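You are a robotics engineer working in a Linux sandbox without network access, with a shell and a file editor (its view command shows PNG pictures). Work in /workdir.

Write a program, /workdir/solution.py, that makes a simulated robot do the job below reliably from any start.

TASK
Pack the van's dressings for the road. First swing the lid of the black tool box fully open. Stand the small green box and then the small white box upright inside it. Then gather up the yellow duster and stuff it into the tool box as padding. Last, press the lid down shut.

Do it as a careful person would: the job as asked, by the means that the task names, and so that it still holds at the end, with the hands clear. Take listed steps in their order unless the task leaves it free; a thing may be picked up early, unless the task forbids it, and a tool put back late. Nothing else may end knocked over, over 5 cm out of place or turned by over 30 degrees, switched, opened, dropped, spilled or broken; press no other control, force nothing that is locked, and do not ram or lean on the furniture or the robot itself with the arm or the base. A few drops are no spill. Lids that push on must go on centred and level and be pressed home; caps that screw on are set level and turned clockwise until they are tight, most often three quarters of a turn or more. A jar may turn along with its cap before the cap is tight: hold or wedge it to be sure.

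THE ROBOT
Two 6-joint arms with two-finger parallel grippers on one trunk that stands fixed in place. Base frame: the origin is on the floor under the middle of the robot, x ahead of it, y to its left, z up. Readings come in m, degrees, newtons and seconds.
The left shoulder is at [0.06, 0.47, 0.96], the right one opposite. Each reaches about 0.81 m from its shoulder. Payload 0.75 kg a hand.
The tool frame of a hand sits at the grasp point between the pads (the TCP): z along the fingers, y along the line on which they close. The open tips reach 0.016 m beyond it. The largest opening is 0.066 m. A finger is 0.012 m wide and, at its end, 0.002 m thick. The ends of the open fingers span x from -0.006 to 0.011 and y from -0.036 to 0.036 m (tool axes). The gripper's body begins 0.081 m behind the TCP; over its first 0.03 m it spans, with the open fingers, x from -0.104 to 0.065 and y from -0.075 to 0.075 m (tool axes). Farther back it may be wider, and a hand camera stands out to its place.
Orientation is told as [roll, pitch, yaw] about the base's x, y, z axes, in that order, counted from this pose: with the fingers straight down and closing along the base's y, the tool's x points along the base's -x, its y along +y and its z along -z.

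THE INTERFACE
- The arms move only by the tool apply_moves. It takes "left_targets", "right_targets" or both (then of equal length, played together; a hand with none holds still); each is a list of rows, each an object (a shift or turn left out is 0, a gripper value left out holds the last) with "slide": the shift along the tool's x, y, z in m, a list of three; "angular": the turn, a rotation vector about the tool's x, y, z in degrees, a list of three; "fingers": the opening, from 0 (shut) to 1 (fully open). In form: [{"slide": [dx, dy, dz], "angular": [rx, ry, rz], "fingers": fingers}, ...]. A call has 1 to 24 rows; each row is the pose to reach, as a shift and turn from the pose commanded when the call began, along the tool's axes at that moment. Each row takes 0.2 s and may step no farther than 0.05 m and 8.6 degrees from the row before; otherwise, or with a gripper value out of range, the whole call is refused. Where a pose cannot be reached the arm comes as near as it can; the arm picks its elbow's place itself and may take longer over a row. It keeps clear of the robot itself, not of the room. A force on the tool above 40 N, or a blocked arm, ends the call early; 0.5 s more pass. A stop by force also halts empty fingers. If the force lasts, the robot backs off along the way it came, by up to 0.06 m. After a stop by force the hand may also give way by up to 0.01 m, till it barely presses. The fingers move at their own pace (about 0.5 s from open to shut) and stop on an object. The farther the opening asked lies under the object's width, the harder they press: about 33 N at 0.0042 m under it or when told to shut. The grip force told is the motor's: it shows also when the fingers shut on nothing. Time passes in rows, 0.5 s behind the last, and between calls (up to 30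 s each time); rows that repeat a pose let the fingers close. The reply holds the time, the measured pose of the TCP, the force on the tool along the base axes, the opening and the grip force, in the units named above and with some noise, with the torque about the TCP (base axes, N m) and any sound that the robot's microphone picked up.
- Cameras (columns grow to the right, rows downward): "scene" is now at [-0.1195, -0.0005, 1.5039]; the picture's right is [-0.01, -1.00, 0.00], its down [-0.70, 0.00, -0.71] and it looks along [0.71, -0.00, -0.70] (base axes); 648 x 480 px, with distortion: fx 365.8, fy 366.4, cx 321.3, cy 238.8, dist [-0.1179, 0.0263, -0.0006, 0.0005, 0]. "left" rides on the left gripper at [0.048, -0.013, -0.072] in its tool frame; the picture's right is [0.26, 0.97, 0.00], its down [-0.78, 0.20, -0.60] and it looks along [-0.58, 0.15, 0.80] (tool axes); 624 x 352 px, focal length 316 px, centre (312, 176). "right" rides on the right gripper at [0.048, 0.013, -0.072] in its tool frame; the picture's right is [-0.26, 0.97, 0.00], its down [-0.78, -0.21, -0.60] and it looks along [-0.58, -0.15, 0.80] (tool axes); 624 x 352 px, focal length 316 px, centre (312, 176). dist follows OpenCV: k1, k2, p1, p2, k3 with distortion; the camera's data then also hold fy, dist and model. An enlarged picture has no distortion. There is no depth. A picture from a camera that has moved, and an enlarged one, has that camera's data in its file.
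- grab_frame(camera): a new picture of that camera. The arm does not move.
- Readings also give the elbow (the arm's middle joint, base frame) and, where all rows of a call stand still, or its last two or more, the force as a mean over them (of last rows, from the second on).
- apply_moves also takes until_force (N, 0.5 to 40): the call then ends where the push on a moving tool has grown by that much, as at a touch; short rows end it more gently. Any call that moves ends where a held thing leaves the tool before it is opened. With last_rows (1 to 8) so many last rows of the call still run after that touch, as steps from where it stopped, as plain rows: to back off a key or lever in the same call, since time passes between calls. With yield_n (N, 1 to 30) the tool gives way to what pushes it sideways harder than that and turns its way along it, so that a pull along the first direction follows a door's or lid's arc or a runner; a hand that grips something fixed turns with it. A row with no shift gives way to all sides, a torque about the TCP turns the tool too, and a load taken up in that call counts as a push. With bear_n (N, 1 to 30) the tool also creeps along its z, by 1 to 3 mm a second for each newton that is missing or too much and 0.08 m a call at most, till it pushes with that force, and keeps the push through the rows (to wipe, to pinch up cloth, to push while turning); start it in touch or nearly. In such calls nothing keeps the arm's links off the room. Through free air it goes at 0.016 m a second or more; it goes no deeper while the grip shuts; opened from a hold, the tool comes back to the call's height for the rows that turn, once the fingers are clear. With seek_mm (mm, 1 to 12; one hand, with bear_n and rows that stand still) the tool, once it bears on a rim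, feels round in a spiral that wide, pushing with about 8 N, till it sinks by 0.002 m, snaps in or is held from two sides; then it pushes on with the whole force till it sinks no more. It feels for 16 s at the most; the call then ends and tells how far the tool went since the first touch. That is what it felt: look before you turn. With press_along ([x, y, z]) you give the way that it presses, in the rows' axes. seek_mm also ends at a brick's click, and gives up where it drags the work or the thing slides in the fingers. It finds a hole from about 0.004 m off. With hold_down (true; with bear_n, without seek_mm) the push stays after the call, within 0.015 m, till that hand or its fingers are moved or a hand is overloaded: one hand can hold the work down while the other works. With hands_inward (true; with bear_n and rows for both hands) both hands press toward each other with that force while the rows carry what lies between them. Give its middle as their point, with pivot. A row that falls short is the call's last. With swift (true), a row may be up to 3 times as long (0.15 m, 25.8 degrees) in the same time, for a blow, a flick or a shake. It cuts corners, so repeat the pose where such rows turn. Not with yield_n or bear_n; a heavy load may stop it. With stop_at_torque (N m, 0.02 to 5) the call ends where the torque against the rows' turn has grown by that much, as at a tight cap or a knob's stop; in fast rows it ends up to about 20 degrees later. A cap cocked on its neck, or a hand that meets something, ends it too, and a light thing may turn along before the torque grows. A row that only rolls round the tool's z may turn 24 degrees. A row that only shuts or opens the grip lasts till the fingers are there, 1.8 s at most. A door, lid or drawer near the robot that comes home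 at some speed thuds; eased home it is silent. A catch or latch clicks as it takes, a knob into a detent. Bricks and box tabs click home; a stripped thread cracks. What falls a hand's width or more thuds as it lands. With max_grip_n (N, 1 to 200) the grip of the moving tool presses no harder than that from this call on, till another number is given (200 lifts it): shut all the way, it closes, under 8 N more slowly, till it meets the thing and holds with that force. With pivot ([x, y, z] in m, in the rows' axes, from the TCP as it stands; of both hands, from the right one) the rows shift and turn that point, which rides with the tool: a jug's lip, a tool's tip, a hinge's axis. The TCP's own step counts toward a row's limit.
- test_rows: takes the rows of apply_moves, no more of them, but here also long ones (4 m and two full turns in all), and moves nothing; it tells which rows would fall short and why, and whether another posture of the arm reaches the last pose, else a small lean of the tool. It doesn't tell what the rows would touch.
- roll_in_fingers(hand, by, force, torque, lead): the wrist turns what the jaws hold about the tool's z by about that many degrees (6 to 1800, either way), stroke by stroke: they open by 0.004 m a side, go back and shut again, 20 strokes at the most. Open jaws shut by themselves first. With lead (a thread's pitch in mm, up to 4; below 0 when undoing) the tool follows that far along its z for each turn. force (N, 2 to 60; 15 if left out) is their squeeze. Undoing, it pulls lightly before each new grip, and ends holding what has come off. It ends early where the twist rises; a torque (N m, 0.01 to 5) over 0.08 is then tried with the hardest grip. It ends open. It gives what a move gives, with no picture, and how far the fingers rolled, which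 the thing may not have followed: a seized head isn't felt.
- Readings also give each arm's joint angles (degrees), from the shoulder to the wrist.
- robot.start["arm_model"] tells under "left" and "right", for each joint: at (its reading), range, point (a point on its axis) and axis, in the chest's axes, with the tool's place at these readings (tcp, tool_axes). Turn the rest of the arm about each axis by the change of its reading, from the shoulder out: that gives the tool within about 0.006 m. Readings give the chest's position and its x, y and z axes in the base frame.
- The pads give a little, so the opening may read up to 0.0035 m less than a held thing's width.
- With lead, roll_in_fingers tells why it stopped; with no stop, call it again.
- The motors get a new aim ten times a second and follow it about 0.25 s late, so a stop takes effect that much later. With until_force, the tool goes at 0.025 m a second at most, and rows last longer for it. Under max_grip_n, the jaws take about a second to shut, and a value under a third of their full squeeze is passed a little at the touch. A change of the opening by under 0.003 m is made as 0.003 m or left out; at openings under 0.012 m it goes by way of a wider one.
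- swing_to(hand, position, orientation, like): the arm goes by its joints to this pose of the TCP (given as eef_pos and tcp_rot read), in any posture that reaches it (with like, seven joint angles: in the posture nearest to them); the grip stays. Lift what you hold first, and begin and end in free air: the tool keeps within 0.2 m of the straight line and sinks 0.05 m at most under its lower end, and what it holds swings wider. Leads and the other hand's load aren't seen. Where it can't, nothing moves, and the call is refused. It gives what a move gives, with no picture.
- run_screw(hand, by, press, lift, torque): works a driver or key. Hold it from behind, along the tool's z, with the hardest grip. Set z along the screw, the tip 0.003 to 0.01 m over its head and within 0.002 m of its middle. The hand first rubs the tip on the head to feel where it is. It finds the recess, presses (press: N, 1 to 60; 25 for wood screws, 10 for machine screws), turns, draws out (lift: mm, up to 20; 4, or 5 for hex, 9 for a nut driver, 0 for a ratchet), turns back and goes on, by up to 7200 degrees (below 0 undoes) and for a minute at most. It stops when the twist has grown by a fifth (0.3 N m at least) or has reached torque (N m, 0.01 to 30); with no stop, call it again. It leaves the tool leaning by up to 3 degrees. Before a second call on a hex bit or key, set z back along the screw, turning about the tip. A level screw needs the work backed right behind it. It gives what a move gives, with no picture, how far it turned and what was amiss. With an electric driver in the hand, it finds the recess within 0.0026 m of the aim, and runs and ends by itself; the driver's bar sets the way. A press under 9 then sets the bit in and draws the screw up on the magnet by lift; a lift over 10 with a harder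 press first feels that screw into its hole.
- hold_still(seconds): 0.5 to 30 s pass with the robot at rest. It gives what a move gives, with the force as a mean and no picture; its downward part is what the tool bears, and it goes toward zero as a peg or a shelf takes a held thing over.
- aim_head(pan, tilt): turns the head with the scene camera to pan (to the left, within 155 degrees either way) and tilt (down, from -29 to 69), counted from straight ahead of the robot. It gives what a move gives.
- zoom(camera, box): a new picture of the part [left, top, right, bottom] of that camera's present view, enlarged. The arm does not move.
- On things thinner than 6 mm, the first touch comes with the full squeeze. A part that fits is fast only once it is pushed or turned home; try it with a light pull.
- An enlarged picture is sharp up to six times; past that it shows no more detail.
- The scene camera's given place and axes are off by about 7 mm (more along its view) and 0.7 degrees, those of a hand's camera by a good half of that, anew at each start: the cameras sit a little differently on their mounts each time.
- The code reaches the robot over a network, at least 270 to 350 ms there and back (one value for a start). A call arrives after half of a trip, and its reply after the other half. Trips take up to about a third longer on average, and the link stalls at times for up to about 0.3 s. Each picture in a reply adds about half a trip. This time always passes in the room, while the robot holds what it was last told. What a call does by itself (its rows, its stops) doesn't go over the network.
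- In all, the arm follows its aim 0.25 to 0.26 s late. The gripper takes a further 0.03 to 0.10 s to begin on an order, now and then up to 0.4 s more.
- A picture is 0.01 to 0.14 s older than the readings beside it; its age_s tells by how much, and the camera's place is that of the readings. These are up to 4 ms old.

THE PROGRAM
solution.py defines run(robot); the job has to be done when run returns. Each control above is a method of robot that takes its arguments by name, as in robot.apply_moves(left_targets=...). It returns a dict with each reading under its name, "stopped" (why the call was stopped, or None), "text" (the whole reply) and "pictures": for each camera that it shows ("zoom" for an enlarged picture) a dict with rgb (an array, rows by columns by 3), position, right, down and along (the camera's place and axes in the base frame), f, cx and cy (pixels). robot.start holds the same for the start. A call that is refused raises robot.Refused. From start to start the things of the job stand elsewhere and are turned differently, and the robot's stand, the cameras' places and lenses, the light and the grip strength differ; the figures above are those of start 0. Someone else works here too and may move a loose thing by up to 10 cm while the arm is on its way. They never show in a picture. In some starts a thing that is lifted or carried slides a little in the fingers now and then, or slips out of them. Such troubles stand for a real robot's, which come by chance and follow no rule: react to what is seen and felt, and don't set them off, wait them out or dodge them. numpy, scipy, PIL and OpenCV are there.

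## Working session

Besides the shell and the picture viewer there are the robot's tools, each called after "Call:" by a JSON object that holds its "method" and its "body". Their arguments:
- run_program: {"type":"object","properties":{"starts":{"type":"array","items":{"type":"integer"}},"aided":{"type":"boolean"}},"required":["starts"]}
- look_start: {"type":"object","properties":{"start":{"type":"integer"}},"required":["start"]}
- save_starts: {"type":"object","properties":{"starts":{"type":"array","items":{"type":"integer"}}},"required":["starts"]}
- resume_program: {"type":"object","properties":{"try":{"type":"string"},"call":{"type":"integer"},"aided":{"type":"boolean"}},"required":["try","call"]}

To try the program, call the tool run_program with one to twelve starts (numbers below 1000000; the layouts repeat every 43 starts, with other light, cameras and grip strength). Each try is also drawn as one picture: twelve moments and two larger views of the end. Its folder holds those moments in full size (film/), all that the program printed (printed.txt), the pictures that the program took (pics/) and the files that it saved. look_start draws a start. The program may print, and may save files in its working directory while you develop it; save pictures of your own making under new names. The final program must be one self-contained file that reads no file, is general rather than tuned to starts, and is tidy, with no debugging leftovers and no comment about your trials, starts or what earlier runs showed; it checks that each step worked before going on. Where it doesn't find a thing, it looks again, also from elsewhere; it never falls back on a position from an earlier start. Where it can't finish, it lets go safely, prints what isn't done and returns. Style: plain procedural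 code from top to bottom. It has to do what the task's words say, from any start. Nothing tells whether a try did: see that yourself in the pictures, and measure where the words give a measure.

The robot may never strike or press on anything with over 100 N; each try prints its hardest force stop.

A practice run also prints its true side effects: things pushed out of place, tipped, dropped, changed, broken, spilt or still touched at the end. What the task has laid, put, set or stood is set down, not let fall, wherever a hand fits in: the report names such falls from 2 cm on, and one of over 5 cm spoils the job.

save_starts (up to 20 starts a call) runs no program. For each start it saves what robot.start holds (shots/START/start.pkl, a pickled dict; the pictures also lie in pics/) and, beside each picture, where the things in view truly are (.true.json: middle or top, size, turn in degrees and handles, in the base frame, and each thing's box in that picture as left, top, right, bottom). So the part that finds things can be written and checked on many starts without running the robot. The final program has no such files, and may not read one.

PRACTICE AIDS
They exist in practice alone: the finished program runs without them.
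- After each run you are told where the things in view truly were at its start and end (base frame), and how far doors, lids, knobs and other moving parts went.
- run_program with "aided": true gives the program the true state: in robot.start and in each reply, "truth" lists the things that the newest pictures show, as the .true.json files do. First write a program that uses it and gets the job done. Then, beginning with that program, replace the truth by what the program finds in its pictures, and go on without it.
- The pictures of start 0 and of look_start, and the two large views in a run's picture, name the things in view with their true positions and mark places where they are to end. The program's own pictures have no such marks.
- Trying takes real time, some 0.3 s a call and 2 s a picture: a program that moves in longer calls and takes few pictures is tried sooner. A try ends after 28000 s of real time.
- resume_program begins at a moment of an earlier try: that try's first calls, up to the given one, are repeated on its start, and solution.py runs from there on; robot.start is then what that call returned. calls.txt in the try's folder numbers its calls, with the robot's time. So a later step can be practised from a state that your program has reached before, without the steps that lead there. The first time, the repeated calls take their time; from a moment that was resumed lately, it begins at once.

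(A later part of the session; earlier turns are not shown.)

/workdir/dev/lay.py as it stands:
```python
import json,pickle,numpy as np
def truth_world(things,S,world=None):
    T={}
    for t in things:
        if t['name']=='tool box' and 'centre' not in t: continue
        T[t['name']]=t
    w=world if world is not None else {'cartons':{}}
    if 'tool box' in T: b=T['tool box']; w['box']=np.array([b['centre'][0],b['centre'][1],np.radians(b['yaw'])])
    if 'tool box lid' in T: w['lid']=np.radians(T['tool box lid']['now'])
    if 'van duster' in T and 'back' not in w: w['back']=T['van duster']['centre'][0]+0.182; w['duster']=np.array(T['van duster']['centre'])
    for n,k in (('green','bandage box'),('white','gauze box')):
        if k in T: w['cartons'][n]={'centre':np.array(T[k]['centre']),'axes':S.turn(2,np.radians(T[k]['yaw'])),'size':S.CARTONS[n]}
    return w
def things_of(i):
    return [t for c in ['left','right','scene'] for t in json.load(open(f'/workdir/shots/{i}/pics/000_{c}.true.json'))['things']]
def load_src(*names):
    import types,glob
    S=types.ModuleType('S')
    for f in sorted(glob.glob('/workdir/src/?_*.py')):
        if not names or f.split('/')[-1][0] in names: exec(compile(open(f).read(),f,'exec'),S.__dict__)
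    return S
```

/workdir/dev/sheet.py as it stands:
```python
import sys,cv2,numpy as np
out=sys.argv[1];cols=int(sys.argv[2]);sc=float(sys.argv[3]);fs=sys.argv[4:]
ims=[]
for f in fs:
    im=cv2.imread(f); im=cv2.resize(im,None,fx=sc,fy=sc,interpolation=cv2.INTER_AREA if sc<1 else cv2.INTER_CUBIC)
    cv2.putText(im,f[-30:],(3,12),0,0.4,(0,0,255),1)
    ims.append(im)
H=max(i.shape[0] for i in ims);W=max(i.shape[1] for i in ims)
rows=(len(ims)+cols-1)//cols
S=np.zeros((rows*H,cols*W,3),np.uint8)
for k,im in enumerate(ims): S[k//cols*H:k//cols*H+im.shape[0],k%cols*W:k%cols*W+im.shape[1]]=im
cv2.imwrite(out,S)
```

Call:
{"method": "run_program", "body": {"starts": [49,73,44,66], "aided": true}}

```text
start 49: the program ran to its end; ended at 361 s after 141 calls; force stops 0; side effects: none; picture: runs/014_start49/film.png
truly, at the start (base frame, m): tool box lid middle [0.397, -0.065, 1.12], turned to 68.0 degrees (shut 0.0, open 105.0); bandage box middle [0.348, -0.142, 0.912], turned 53.0 degrees; tool box top [0.391, 0.04, 0.884], turned -177.0 degrees; gauze box middle [0.405, -0.308, 0.92], turned 141.0 degrees; van duster middle [0.423, 0.45, 0.881], its own corners [[0.234, 0.546, 0.882], [0.246, 0.344, 0.881], [0.604, 0.36, 0.881], [0.593, 0.562, 0.881]], 100% lying open; tool box middle [0.391, 0.04, 0.941], turned -177.0 degrees; loading list board middle [0.591, 0.5, 1.242], turned -90.0 degrees; torch middle [0.37, 0.65, 0.902], turned -70.0 degrees; gate key middle [0.591, -0.305, 1.25], turned -90.0 degrees; cleaning list board middle [0.591, 0.3, 1.242], turned -90.0 degrees; daily check board middle [0.591, 0.7, 1.242], turned -90.0 degrees; kiosk key middle [0.591, -0.23, 1.25], turned -90.0 degrees; ramp key middle [0.591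, -0.155, 1.25], turned -90.0 degrees
truly, at the end (base frame, m): tool box lid middle [0.4, -0.134, 1.097], turned to 105.0 degrees (shut 0.0, open 105.0); bandage box middle [0.348, -0.142, 0.912], turned 53.0 degrees; tool box top [0.391, 0.04, 0.884], turned -177.0 degrees; gauze box middle [0.405, -0.308, 0.92], turned 141.0 degrees; van duster middle [0.423, 0.45, 0.881], its own corners [[0.234, 0.546, 0.882], [0.246, 0.344, 0.881], [0.604, 0.36, 0.881], [0.593, 0.562, 0.881]], 100% lying open; tool box middle [0.391, 0.04, 0.941], turned -177.0 degrees; kiosk key middle [0.591, -0.23, 1.25], turned -90.0 degrees; gate key middle [0.591, -0.305, 1.25], turned -90.0 degrees; ramp key middle [0.591, -0.155, 1.25], turned -91.0 degrees; loading list board middle [0.591, 0.5, 1.242], turned -90.0 degrees; torch middle [0.37, 0.65, 0.902], turned -70.0 degrees; cleaning list board middle [0.591, 0.3, 1.242], turned -90.0 degrees; daily check board middle [0.591, 0.7, 1.242], turned -90.0 degrees
truly, parts that move: tool box lid turns from 0 (shut) to 105 (open) degrees: 68 at the start, 68 to 105 on the way, 105 at the end
Not done: the green box does not stand in the tool box
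fit green up [ 0.331 -0.108  0.916] 39 0.83
fit green flat [ 0.331 -0.105  0.905] -18 0.81

start 73: the program ran to its end; ended at 208 s after 102 calls; force stops 0; side effects: bandage box was let fall 3 cm into its place; picture: runs/014_start73/film.png
truly, at the start (base frame, m): tool box lid middle [0.49, 0.025, 1.12], turned to 68.0 degrees (shut 0.0, open 105.0); bandage box middle [0.247, -0.248, 0.912], turned -14.0 degrees; tool box top [0.385, 0.033, 0.884], turned -94.0 degrees; gauze box middle [0.317, -0.344, 0.92], turned -27.0 degrees; van duster middle [0.373, 0.4, 0.881], its own corners [[0.184, 0.496, 0.882], [0.196, 0.294, 0.881], [0.554, 0.31, 0.881], [0.543, 0.512, 0.881]], 100% lying open; tool box middle [0.385, 0.033, 0.941], turned -94.0 degrees; loading list board middle [0.541, 0.45, 1.242], turned -90.0 degrees; gate key middle [0.541, -0.355, 1.25], turned -90.0 degrees; torch middle [0.32, 0.6, 0.902], turned -70.0 degrees; kiosk key middle [0.541, -0.28, 1.25], turned -90.0 degrees; daily check board middle [0.541, 0.65, 1.242], turned -90.0 degrees; cleaning list board middle [0.541, 0.25, 1.242], turned -90.0 degrees; ramp key middle [0.541, -0.205, 1.25], turned -90.0 degrees
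truly, at the end (base frame, m): tool box lid middle [0.529, 0.026, 1.103], turned to 99.2 degrees (shut 0.0, open 105.0); bandage box middle [0.353, -0.093, 0.916], turned 87.0 degrees; tool box top [0.364, 0.034, 0.884], turned -93.0 degrees; gauze box middle [0.317, -0.344, 0.92], turned -27.0 degrees; van duster middle [0.373, 0.4, 0.881], its own corners [[0.184, 0.496, 0.882], [0.196, 0.294, 0.881], [0.554, 0.31, 0.881], [0.543, 0.512, 0.881]], 100% lying open; tool box middle [0.364, 0.034, 0.941], turned -93.0 degrees; loading list board middle [0.541, 0.45, 1.242], turned -90.0 degrees; torch middle [0.32, 0.6, 0.902], turned -70.0 degrees; ramp key middle [0.541, -0.205, 1.25], turned -90.0 degrees; daily check board middle [0.541, 0.65, 1.242], turned -90.0 degrees; kiosk key middle [0.541, -0.28, 1.25], turned -90.0 degrees; cleaning list board middle [0.565, 0.251, 1.242], turned -90.0 degrees; gate key middle [0.541, -0.355, 1.25], turned -90.0 degrees
truly, parts that move: tool box lid turns from 0 (shut) to 105 (open) degrees: 68 at the start, 68 to 99.2 on the way, 99.2 at the end
Not done: the green box cannot be set down

start 44: the program ran to its end; ended at 502 s after 241 calls; force stops 1, the hardest at 40 N; side effects: bandage box was let fall 3 cm into its place; picture: runs/014_start44/film.png
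truly, at the start (base frame, m): tool box lid middle [0.389, -0.006, 1.12], turned to 68.0 degrees (shut 0.0, open 105.0); bandage box middle [0.512, -0.235, 0.912], turned 176.0 degrees; gauze box middle [0.382, -0.324, 0.92], turned 174.0 degrees; van duster middle [0.523, 0.35, 0.881], its own corners [[0.334, 0.446, 0.882], [0.346, 0.244, 0.881], [0.704, 0.26, 0.881], [0.693, 0.462, 0.881]], 100% lying open; tool box middle [0.491, 0.019, 0.941], turned 104.0 degrees; torch middle [0.47, 0.55, 0.902], turned -70.0 degrees; gate key middle [0.691, -0.405, 1.25], turned -90.0 degrees; loading list board middle [0.691, 0.4, 1.242], turned -90.0 degrees; kiosk key middle [0.691, -0.33, 1.25], turned -90.0 degrees; daily check board middle [0.691, 0.6, 1.242], turned -90.0 degrees
truly, at the end (base frame, m): tool box lid middle [0.493, 0.02, 1.047], turned to -0.0 degrees (shut 0.0, open 105.0); bandage box middle [0.497, 0.11, 0.916], turned -2.0 degrees; gauze box middle [0.478, 0.037, 0.924], turned 106.0 degrees; van duster middle [0.523, 0.35, 0.881], its own corners [[0.334, 0.446, 0.882], [0.346, 0.244, 0.881], [0.704, 0.26, 0.881], [0.693, 0.462, 0.881]], 100% lying open; tool box middle [0.492, 0.019, 0.941], turned 104.0 degrees; torch middle [0.47, 0.55, 0.902], turned -70.0 degrees; gate key middle [0.691, -0.405, 1.25], turned -90.0 degrees; loading list board middle [0.691, 0.4, 1.242], turned -90.0 degrees; kiosk key middle [0.691, -0.33, 1.25], turned -90.0 degrees; daily check board middle [0.691, 0.6, 1.242], turned -90.0 degrees
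truly, parts that move: tool box lid turns from 0 (shut) to 105 (open) degrees: 68 at the start, -0 to 105 on the way, -0 at the end

start 66: the program ran to its end; ended at 450 s after 204 calls; force stops 4, the hardest at 40 N; side effects: tool box was pushed out of place; tool box is still touched; picture: runs/014_start66/film.png
truly, at the start (base frame, m): tool box lid middle [0.583, 0.121, 1.12], turned to 68.0 degrees (shut 0.0, open 105.0); bandage box middle [0.478, -0.139, 0.912], turned 14.0 degrees; tool box top [0.478, 0.12, 0.884], turned -90.0 degrees; gauze box middle [0.503, -0.294, 0.92], turned -45.0 degrees; van duster middle [0.523, 0.45, 0.881], its own corners [[0.334, 0.546, 0.882], [0.346, 0.344, 0.881], [0.704, 0.36, 0.881], [0.693, 0.562, 0.881]], 100% lying open; tool box middle [0.478, 0.12, 0.941], turned -90.0 degrees; torch middle [0.47, 0.65, 0.902], turned -70.0 degrees; loading list board middle [0.691, 0.5, 1.242], turned -90.0 degrees; gate key middle [0.691, -0.305, 1.25], turned -90.0 degrees; cleaning list board middle [0.691, 0.3, 1.242], turned -90.0 degrees
truly, at the end (base frame, m): tool box lid middle [0.304, -0.104, 1.042], turned to -0.0 degrees (shut 0.0, open 105.0); bandage box middle [0.295, -0.159, 0.906], turned 5.0 degrees; gauze box middle [0.33, -0.062, 0.922], turned 172.0 degrees; van duster middle [0.523, 0.45, 0.881], its own corners [[0.334, 0.546, 0.882], [0.346, 0.344, 0.881], [0.704, 0.36, 0.881], [0.693, 0.562, 0.881]], 100% lying open; tool box middle [0.329, -0.105, 0.939], turned -142.0 degrees; torch middle [0.47, 0.65, 0.902], turned -70.0 degrees; loading list board middle [0.691, 0.5, 1.242], turned -90.0 degrees; gate key middle [0.691, -0.305, 1.25], turned -90.0 degrees
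truly, parts that move: tool box lid turns from 0 (shut) to 105 (open) degrees: 68 at the start, -0 to 105 on the way, -0 at the end
```

```bash
cd /workdir/dev; python3 showlog.py ../runs/014_start49 | cut -c1-150 | head -90
```

```text
1 sw l 0.9 [300 470 1158] e [0 0 0] F [6 1 8] g65.9/0 lid68.0 G[348 -142 912]53/0 W[405 -308 920]141/0 box[391 40 941]-177/0
2 sw r 2.0 [300 -470 1158] e [0 0 0] F [6 0 7] g65.9/0
3 aim_head 
4 grab_frame scene
5 aim_head 
6 grab_frame scene
   # fitbox [0.39  0.042] -176.7 lid 68.4  0.34
7 zoom scene
   # fitbox [0.39  0.042] -176.6 lid 68.4  0.38
8 zoom scene
   # fit green up [ 0.353 -0.159  0.912] 156 0.58
   # fit green flat [ 0.357 -0.143  0.9  ] 59 0.49
9 zoom scene
   # fit white up [ 0.404 -0.308  0.92 ] 143 0.84
   # fit white flat [ 0.439 -0.342  0.9  ] 53 0.59
   # lid_overlap -> -0.03
   # plan_lid_push left room 0.032 pick None cpu 0.3
10 ap l 14.6 [300 470 1158] e [0 0 0] F [6 0 8] g0.0/18
11 ap l 19.4 [273 47 1154] e [-1 2 -3] F [1 1 6] g0.0/19
12 ap l 20.6 [275 45 1156] e [0 0 -2] F [-6 8 -1] g0.0/19
13 ap l 25.1 [281 -69 1183] e [0 0 -3] F [-11 15 -5] g0.0/19 lid105.0
14 ap l 27.5 [276 47 1153] e [1 2 -5] F [12 -13 0] g0.0/19
15 ap l 32.6 [298 470 1154] e [-1 0 -2] F [2 0 -9] g0.0/18
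16 zoom scene
   # fitbox [0.389 0.042] -176.7 lid 105.7  0.60
   # lid_overlap -> -0.031
17 zoom scene
   # fit green up [ 0.222 -0.418  0.912] 45 0.31
   # fit green flat [ 0.227 -0.43   0.9  ] 46 0.28
18 zoom scene
   # fit green up [ 0.21  -0.092  0.912] 169 0.25
   # fit green flat [ 0.215 -0.042  0.9  ] 86 0.24
19 zoom scene
   # fit green up [0.185 0.339 0.912] 89 0.23
   # fit green flat [0.187 0.354 0.9  ] 90 0.23
20 zoom scene
   # fit green up [-0.179 -0.43   0.866] 70 0.15
   # fit green flat [-0.186 -0.429  0.853] 152 0.15
21 zoom scene
   # fit green up [-0.184 -0.075  0.866] 14 0.15
   # fit green flat [-0.186 -0.072  0.853] 70 0.15
   # plan_look right room 0.035 pick None cpu 0.0
22 ap r 48.3 [491 -224 1000] e [-3 -1 -3] F [1 -2 7] g65.9/0
23 ap r 49.4 [492 -224 1000] e [-2 -1 -3] F [2 -2 6] g65.9/0
24 ap r 50.6 [493 -222 1001] e [-1 1 -2] F [-14 -4 -1] g65.9/0
25 grab_frame right
   # fit green up [ 0.332 -0.09   0.898] 134 0.64
   # fit green flat [ 0.32  -0.075  0.895] -0 0.58
26 ap r 58.0 [300 -469 1156] e [1 1 -1] F [3 2 -7] g65.9/0
27 ap r 59.0 [300 -469 1157] e [0 1 0] F [4 1 -6] g65.9/0
28 zoom scene
   # fit white up [ 0.404 -0.308  0.92 ] 143 0.84
   # fit white flat [ 0.431 -0.329  0.9  ] 37 0.63
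   # choose_end -> 1
29 zoom scene
   # fit green up [ 0.115 -0.21   0.866] -6 0.19
   # fit green flat [ 0.072 -0.332  0.853] 55 0.15
30 zoom scene
   # fit green up [ 0.223 -0.419  0.912] 45 0.30
   # fit green flat [ 0.229 -0.429  0.9  ] 44 0.27
31 zoom scene
   # fit green up [ 0.21  -0.092  0.912] -11 0.25
   # fit green flat [ 0.215 -0.043  0.9  ] -4 0.24
32 zoom scene
   # fit green up [0.185 0.339 0.912] 89 0.23
   # fit green flat [0.187 0.354 0.9  ] 90 0.22
33 zoom scene
   # fit green up [-0.179 -0.43   0.866] 70 0.15
   # fit green flat [-0.186 -0.429  0.853] 152 0.15
34 zoom scene
   # fit green up [-0.184 -0.075  0.866] 14 0.15
   # fit green flat [-0.186 -0.072  0.853] 70 0.15
   # plan_look right room 0.038 pick None cpu 0.0
35 ap r 86.0 [305 -188 1006] e [-1 -2 -1] F [12 5 -2] g65.9/0
36 ap r 87.3 [305 -186 1003] e [-1 0 -2] F [13 5 -2] g65.9/0
37 grab_frame right
   # fit green up [ 0.356 -0.149  0.915] 50 0.88
   # fit green flat [ 0.359 -0.138  0.893] 34 0.74
   # TAKE green right room 0.017
38 ap r 98.1 [298 -220 1008] e .. F [2 -2 5] g65.9/0
39 ap r 99.8 [302 -216 943] e [-3 -1 -3] F [-1 -2 3] g65.9/0
40 ap r 101.0 [306 -217 944] e [1 -1 -2] F [-9 -4 1] g65.9/0
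41 grab_frame right
   # fit green up [ 0.412 -0.11   0.915] 143 0.94
   # fit green flat [ 0.422 -0.096  0.9  ] 143 0.85
   # take_carton green -> False
42 ap r 108.4 [300 -471 1158] e [0 -1 1] F [-8 0 -11] g65.9/0
43 ap r 109.4 [300 -472 1158] e [0 -2 1] F [-9 2 -11] g65.9/0
44 zoom scene
   # fit green up [ 0.163 -0.35   0.866] 177 0.15
```

```bash
cd /workdir/dev; python3 showlog.py ../runs/014_start73 12 | cut -c1-170 | head -130
```

```text
12 ap r 24.6 [367 -81 1157] e [0 0 -1] F [-4 -12 0] g0.0/14
13 ap r 28.2 [483 -90 1186] e [0 -1 0] F [-10 -18 -5] g0.0/14 lid91.0 box[384 33 942]-94/0
14 ap r 30.3 [368 -82 1152] e [1 -1 -7] F [6 18 -1] g0.0/15
15 ap r 36.0 [299 -471 1156] e [-1 -1 -1] F [1 0 -8] g0.0/15
16 zoom scene
   # fitbox [0.383 0.035] -93.6 lid 90.7  0.56
   # lid_overlap -> 0.026
   # plan_box_shift left room 0.012 pick None cpu 0.1
17 ap l 39.1 [300 469 1157] e [0 0 0] F [7 0 7] g0.0/14
18 ap l 44.9 [404 135 1179] e .. F [-15 13 -14] g0.0/14
19 ap l 48.3 [334 40 1041] e [-1 3 -2] F [-18 21 -11] g0.0/14
20 ap l 49.5 [335 38 1043] e [0 0 0] F [-17 20 -8] g0.0/15
21 ap l 55.1 [298 38 986] e [25 0 -7] F [16 -17 0] g0.0/14 lid91.4 box[383 33 942]-94/0
22 ap l 57.1 [278 40 989] e [6 1 -4] F [16 -16 4] g0.0/14 lid99.1 box[364 34 942]-93/0
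23 ap l 59.3 [309 39 1041] e [1 1 -2] F [-16 20 -10] g0.0/14 lid99.2
24 ap l 65.2 [335 395 1128] e .. F [10 -5 4] g0.0/15
25 ap l 67.4 [300 470 1154] e [0 0 -3] F [11 0 8] g0.0/14
26 zoom scene
   # fitbox [0.363 0.037] -92.8 lid 98.4  0.56
   # lid_overlap -> 0.005
   # plan_box_shift right room 0.014 pick None cpu 0.1
27 ap r 74.4 [332 -80 1104] e .. F [-16 -13 -8] g0.0/14
28 ap r 76.9 [315 30 1043] e [0 -1 1] F [-16 -22 -8] g0.0/14
29 ap r 82.5 [285 30 984] e [11 -1 -8] F [17 23 2] g0.0/15
30 ap r 84.1 [276 29 984] e [1 -2 -8] F [17 23 2] g0.0/15
31 ap r 86.7 [311 29 1041] e [2 -2 -1] F [-18 -24 -11] g0.0/14
32 ap r 92.6 [337 -346 1165] e .. F [14 4 9] g0.0/14
33 ap r 94.5 [298 -471 1154] e [-2 -1 -3] F [12 1 11] g0.0/15
34 zoom scene
   # fitbox [0.363 0.037] -92.7 lid 98.4  0.56
   # lid_overlap -> 0.005
35 zoom scene
   # fit green up [ 0.246 -0.245  0.912] -14 0.89
   # fit green flat [ 0.257 -0.252  0.9  ] 139 0.68
36 zoom scene
   # fit white up [ 0.318 -0.343  0.92 ] 152 0.90
   # fit white flat [ 0.34  -0.374  0.9  ] 62 0.62
   # choose_end -> 1
   # TAKE green right room 0.022
37 ap r 110.1 [298 -472 1154] e [-2 -2 -3] F [0 0 -2] g65.9/0
38 ap r 113.1 [243 -244 995] e [-1 0 -2] F [1 -1 6] g65.9/0
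39 grab_frame right
   # fit green up [ 0.251 -0.251  0.91 ] 168 0.95
   # fit green flat [ 0.252 -0.255  0.898] 75 0.72
40 ap r 116.2 [262 -255 969] e [0 -1 -1] F [0 1 7] g65.9/0
41 ap r 119.6 [250 -254 925] e [-1 -3 -2] F [1 0 6] g65.9/0
   # feel_to right -> 0.003
42 ap r 120.8 [251 -252 925] e [0 -1 -1] F [-7 -7 -1] g65.9/0
43 ap r 123.2 [252 -251 926] e [1 0 -1] F [-5 -6 0] g38.9/11 G[247 -248 913]-14/0
44 ap r 124.8 [250 -252 963] e [-1 -1 -4] F [2 0 -10] g38.9/12 G[244 -249 949]-13/1
   # take_carton green -> True
   # STAND green room 0.021 [ 0.374 -0.09   0.917]
45 ap r 130.6 [376 -92 1084] e [2 -1 50] F [-14 -19 -13] g38.9/11 G[377 -90 1069]106/18
46 ap r 132.4 [372 -90 1032] e [-2 0 -1] F [-6 -9 -2] g38.9/12 G[373 -92 1017]117/3
47 ap r 133.8 [372 -91 1031] e .. F [-11 -15 -10] g38.9/11 G[372 -93 1016]117/2 stopped in row 2 (right hand): the force on the tool changed by as much as was asked; the 
48 sw r 134.8 [371 -91 1031] e [0 0 0] F [7 12 7] g38.9/12
49 ap r 136.5 [371 -91 1020] e .. F [9 16 7] g38.9/12 G[372 -93 1005]117/2 stopped in row 4 (right hand): the force on the tool changed by as much as was asked; the comma
50 sw r 137.5 [372 -91 1019] e [0 0 -1] F [7 9 5] g38.9/12 G[372 -93 1004]117/2
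51 ap r 138.8 [371 -91 1018] e .. F [-10 -16 -9] g38.9/11 G[371 -93 1003]117/2 stopped in row 2 (right hand): the force on the tool changed by as much as was asked; the c
52 sw r 139.9 [371 -91 1018] e [0 0 1] F [6 8 6] g38.9/12
   # feel_to right -> 0.11
53 ap r 141.9 [374 -90 1024] e [0 0 -9] F [18 26 8] g38.9/12 G[375 -92 1009]117/2
   # stand_carton green -> False
54 zoom scene
   # fitbox [0.363 0.037] -92.7 lid 98.6  0.51
   # STAND green room 0.021 [ 0.374 -0.09   0.917]
55 ap r 144.4 [374 -90 1024] e [0 0 -9] F [3 5 -4] g38.9/12
56 ap r 145.7 [374 -89 1030] e [1 1 -3] F [2 3 -6] g38.9/12 G[375 -91 1015]117/3
57 ap r 147.0 [374 -91 1036] e [0 -1 2] F [-2 -2 -8] g38.9/12 G[375 -92 1021]117/3
58 ap r 148.3 [374 -90 1032] e .. F [10 16 7] g38.9/12 G[375 -92 1018]117/3 stopped in row 2 (right hand): the force on the tool changed by as much as was asked; the comm
59 sw r 149.3 [374 -90 1031] e [0 0 -1] F [9 12 6] g38.9/11 G[375 -92 1016]117/3
60 ap r 151.1 [374 -90 1019] e .. F [12 16 8] g38.9/12 G[374 -92 1004]117/2 stopped in row 5 (right hand): the force on the tool changed by as much as was asked; the comm
61 sw r 152.2 [374 -90 1018] e [0 0 0] F [0 1 1] g38.9/12 G[374 -92 1003]117/2
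62 ap r 153.5 [373 -91 1018] e .. F [-11 -15 -10] g38.9/12 G[373 -93 1003]117/2 stopped in row 2 (right hand): the force on the tool changed by as much as was asked; the 
63 sw r 154.5 [373 -91 1016] e [0 0 -2] F [8 12 6] g38.9/12 G[373 -93 1001]117/2
   # feel_to right -> 0.107
64 ap r 156.3 [375 -90 1024] e [1 0 -9] F [18 26 8] g38.9/12 G[375 -92 1009]117/2
   # stand_carton green -> False
65 zoom scene
   # fitbox [0.363 0.037] -92.7 lid 98.6  0.52
   # STAND green room 0.019 [ 0.357 -0.089  0.917]
66 ap r 159.8 [358 -90 1033] e [1 -1 -1] F [-15 -24 -11] g38.9/12 G[357 -93 1018]87/2
67 ap r 161.2 [358 -91 1028] e .. F [-6 -9 -8] g38.9/12 G[357 -93 1013]86/1 stopped in row 2 (right hand): the force on the tool changed by as much as was asked; the comm
68 sw r 162.2 [358 -91 1028] e [0 0 0] F [4 7 4] g38.9/12 G[357 -94 1013]86/1
69 ap r 163.6 [358 -91 1021] e .. F [5 5 -2] g38.9/12 G[357 -94 1006]87/1 stopped in row 3 (right hand): the force on the tool changed by as much as was asked; the comman
70 sw r 164.7 [359 -91 1019] e [0 0 -2] F [7 11 6] g38.9/12 G[357 -94 1004]87/1
71 ap r 166.1 [359 -91 1015] e .. F [12 16 7] g38.9/12 G[357 -94 1000]87/0 stopped in row 3 (right hand): the force on the tool changed by as much as was asked; the comma
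72 sw r 167.1 [359 -91 1014] e [0 0 -1] F [7 10 5] g38.9/11 G[357 -94 999]87/0
73 ap r 168.5 [359 -91 1008] e .. F [12 17 7] g38.9/11 G[357 -94 993]87/0 stopped in row 3 (right hand): the force on the tool changed by as much as was asked; the comman
74 sw r 169.5 [359 -92 1007] e [0 -1 -1] F [0 -2 0] g38.9/12 G[357 -95 992]87/0
75 ap r 170.8 [359 -92 1004] e .. F [1 4 0] g38.9/12 G[357 -95 989]87/0 stopped in row 2 (right hand): the force on the tool changed by as much as was asked; the commande
76 sw r 171.8 [359 -93 1002] e [0 0 -1] F [9 13 6] g38.9/12 G[357 -95 987]87/1
77 ap r 173.1 [359 -93 996] e .. F [8 11 2] g38.9/12 G[357 -96 981]87/1 stopped in row 2 (right hand): the force on the tool changed by as much as was asked; the commande
78 sw r 174.1 [358 -93 996] e [0 0 0] F [-7 -9 -4] g38.9/11 G[356 -96 981]87/1
79 ap r 175.5 [358 -93 995] e .. F [-10 -14 -7] g38.9/12 G[356 -96 980]87/1 stopped in row 2 (right hand): the force on the tool changed by as much as was asked; the comm
80 sw r 176.6 [358 -93 995] e [0 0 0] F [-6 -10 -4] g38.9/11
   # feel_to right -> 0.087
81 ap r 178.4 [358 -90 1024] e [0 -1 -9] F [20 28 8] g38.9/12 G[356 -93 1010]87/1
   # stand_carton green -> False
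82 zoom scene G[356 -93 1009]87/1
   # fitbox [0.363 0.037] -92.7 lid 98.5  0.51
   # STAND green room 0.019 [ 0.358 -0.089  0.917]
83 ap r 180.9 [358 -90 1024] e [0 -1 -9] F [8 11 -1] g38.9/12
84 ap r 182.1 [358 -90 1032] e [0 0 -2] F [0 -1 -9] g38.9/12 G[356 -92 1017]87/2
85 ap r 183.4 [358 -90 1027] e .. F [-2 -4 -5] g38.9/12 G[356 -92 1012]87/1 stopped in row 2 (right hand): the force on the tool changed by as much as was asked; the comm
86 sw r 184.4 [358 -90 1025] e [0 0 -2] F [0 0 -1] g38.9/11 G[356 -92 1010]87/1
87 ap r 185.8 [358 -90 1020] e .. F [3 4 1] g38.9/12 G[356 -92 1005]87/1 stopped in row 3 (right hand): the force on the tool changed by as much as was asked; the command
88 sw r 186.9 [357 -90 1020] e [0 -1 1] F [-14 -20 -9] g38.9/12 G[356 -93 1005]87/1
89 ap r 188.2 [357 -90 1015] e .. F [12 18 8] g38.9/12 G[356 -93 1000]87/1 stopped in row 2 (right hand): the force on the tool changed by as much as was asked; the comma
90 sw r 189.2 [357 -90 1015] e [0 0 -1] F [-14 -18 -11] g38.9/11 G[355 -93 1000]87/1
91 ap r 190.6 [357 -90 1012] e .. F [-6 -10 -7] g38.9/11 G[355 -93 996]87/1 stopped in row 3 (right hand): the force on the tool changed by as much as was asked; the comm
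92 sw r 191.6 [357 -91 1010] e [0 0 -1] F [5 8 4] g38.9/11 G[355 -93 995]87/1
93 ap r 192.6 [356 -91 1010] e .. F [-7 -9 -6] g38.9/11 G[354 -94 995]87/1 stopped in row 1 (right hand): the force on the tool changed by as much as was asked; the comma
94 sw r 193.7 [356 -91 1009] e [0 0 -1] F [9 13 6] g38.9/11 G[354 -94 994]87/1
   # feel_to right -> 0.101
95 ap r 195.8 [358 -90 1024] e [1 -1 -10] F [19 28 9] g38.9/11 G[357 -92 1009]87/1
   # stand_carton green -> False
96 zoom scene
   # fitbox [0.363 0.037] -92.7 lid 98.5  0.52
97 ap r 201.3 [358 -90 983] e .. F [3 4 -2] g38.9/11 G[356 -93 968]87/1 stopped in row 17 (right hand): the force on the tool changed by as much as was asked; the command
98 sw r 202.4 [358 -91 982] e [-1 0 -1] F [-5 -7 -3] g38.9/11 G[355 -94 967]87/1
99 ap r 203.7 [357 -92 979] e .. F [-9 -12 -7] g38.9/11 G[355 -95 964]87/0 stopped in row 2 (right hand): the force on the tool changed by as much as was asked; the comma
100 sw r 204.7 [356 -92 979] e [0 0 0] F [3 5 2] g38.9/11 G[354 -94 964]87/0
   # feel_to right -> 0.069
101 ap r 206.5 [357 -91 979] e [0 1 1] F [8 12 6] g55.9/0 G[353 -93 916]87/0 box[364 34 941]-93/0
102 ap r 208.4 [357 -91 1022] e [-1 -1 -2] F [-16 -24 -10] g55.9/0
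```

```bash
cd /workdir/dev; ls ../runs/014_start49/pics | head -40 | tr '\n' ' '; python3 showlog.py ../runs/014_start49 44 | grep -v "zoom\|0\.[12][0-9]$" | cut -c1-150 | head -60; python3 sheet.py ../pics/s1.png 2 1 $(ls ../runs/014_start49/pics/*right.png | sed -n 2,5p)
```

```text
000_left.json 000_left.png 000_right.json 000_right.png 000_scene.json 000_scene.png 004_scene.json 004_scene.png 006_scene.json 006_scene.png 007_zoom.json 007_zoom.png 008_zoom.json 008_zoom.png 009_zoom.json 009_zoom.png 020_zoom.json 020_zoom.png 021_zoom.json 021_zoom.png 022_zoom.json 022_zoom.png 023_zoom.json 023_zoom.png 025_zoom.json 025_zoom.png 026_zoom.json 026_zoom.png 031_right.json 031_right.png 035_zoom.json 035_zoom.png 036_zoom.json 036_zoom.png 038_zoom.json 038_zoom.png 039_zoom.json 039_zoom.png 040_zoom.json 040_zoom.png    # fit green up [ 0.223 -0.419  0.912] 46 0.31
   # plan_look right room 0.036 pick None cpu 0.0
50 ap r 124.6 [384 -205 1020] e [-2 0 -2] F [2 -2 6] g65.9/0
51 grab_frame right
   # fit green up [ 0.356 -0.141  0.92 ] 49 0.84
   # fit green flat [ 0.344 -0.122  0.902] 64 0.81
   # TAKE green right room 0.011
52 ap r 135.2 [326 -244 1033] e .. F [-2 2 5] g65.9/0
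53 ap r 137.8 [310 -215 950] e [-1 -2 -2] F [-8 -8 2] g65.9/0
54 ap r 139.1 [311 -213 951] e [0 -1 -1] F [-10 -6 1] g65.9/0
55 grab_frame right
   # fit green up [ 0.404 -0.101  0.915] 149 0.94
   # fit green flat [ 0.409 -0.092  0.904] 149 0.86
   # take_carton green -> False
56 ap r 146.4 [300 -468 1156] e [0 2 -1] F [3 0 -8] g65.9/0
   # fit green up [ 0.222 -0.418  0.912] 45 0.30
   # plan_look right room 0.045 pick None cpu 0.0
63 ap r 160.3 [402 -230 1060] e [-1 -1 -3] F [1 -3 5] g65.9/0
64 ap r 161.6 [404 -228 1063] e [0 1 1] F [-13 -4 -2] g65.9/0
65 grab_frame right
   # fit green up [ 0.355 -0.135  0.921] 49 0.92
   # fit green flat [ 0.335 -0.114  0.906] 56 0.86
   # TAKE green right room 0.007
66 ap r 171.8 [360 -220 1011] e [38 -9 58] F [14 3 -2] g65.9/0
67 ap r 174.1 [319 -210 951] e [-3 1 -2] F [0 2 6] g65.9/0
68 ap r 175.3 [321 -210 953] e [-1 1 0] F [-11 -2 0] g65.9/0
69 grab_frame right
   # fit green up [ 0.392 -0.097  0.918] 139 0.94
   # fit green flat [ 0.393 -0.081  0.907] 160 0.85
   # take_carton green -> False
70 ap r 182.1 [298 -470 1156] e [-2 0 -1] F [3 1 -7] g65.9/0
   # fit green up [ 0.224 -0.42   0.912] 47 0.30
   # plan_look right room 0.032 pick None cpu 0.0
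77 ap r 194.5 [399 -241 1046] e [-2 1 -3] F [-14 -5 -3] g65.9/0
78 ap r 195.7 [402 -240 1048] e [1 2 -1] F [-16 -2 -5] g65.9/0
79 grab_frame right
   # fit green up [ 0.354 -0.13   0.92 ] 49 0.86
   # fit green flat [ 0.346 -0.102  0.901] 127 0.80
   # TAKE green right room 0.004
80 ap r 203.4 [315 -206 949] e [-2 -2 -3] F [1 -2 6] g65.9/0
81 ap r 204.6 [316 -205 951] e [-1 0 -1] F [-9 -7 0] g65.9/0
82 grab_frame right
   # fit green up [ 0.392 -0.102  0.918] 138 0.94
   # fit green flat [ 0.396 -0.081  0.903] 158 0.85
   # take_carton green -> False
83 ap r 211.7 [300 -469 1158] e [1 1 0] F [2 2 -9] g65.9/0
   # fit green up [ 0.223 -0.419  0.912] 46 0.31
   # plan_look right room 0.031 pick None cpu 0.0
90 ap r 227.0 [364 -198 1022] e [-2 -1 -3] F [2 -2 6] g65.9/0
91 ap r 228.2 [366 -196 1026] e [0 1 0] F [-9 -6 -3] g65.9/0
92 grab_frame right
   # fit green up [ 0.341 -0.123  0.911] 40 0.81
   # fit green flat [ 0.336 -0.117  0.892] 119 0.75
93 ap r 237.1 [298 -470 1156] e [-1 0 -2] F [3 2 -9] g65.9/0
   # fit green up [ 0.222 -0.418  0.912] 45 0.31
   # plan_look right room 0.071 pick None cpu 0.0
100 ap r 252.2 [305 -248 1057] e [-2 -1 -3] F [14 0 3] g65.9/0
101 ap r 253.5 [306 -248 1058] e [-1 0 -2] F [-9 -4 -2] g65.9/0
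102 grab_frame right
   # fit green up [ 0.358 -0.141  0.921] 50 0.86
```

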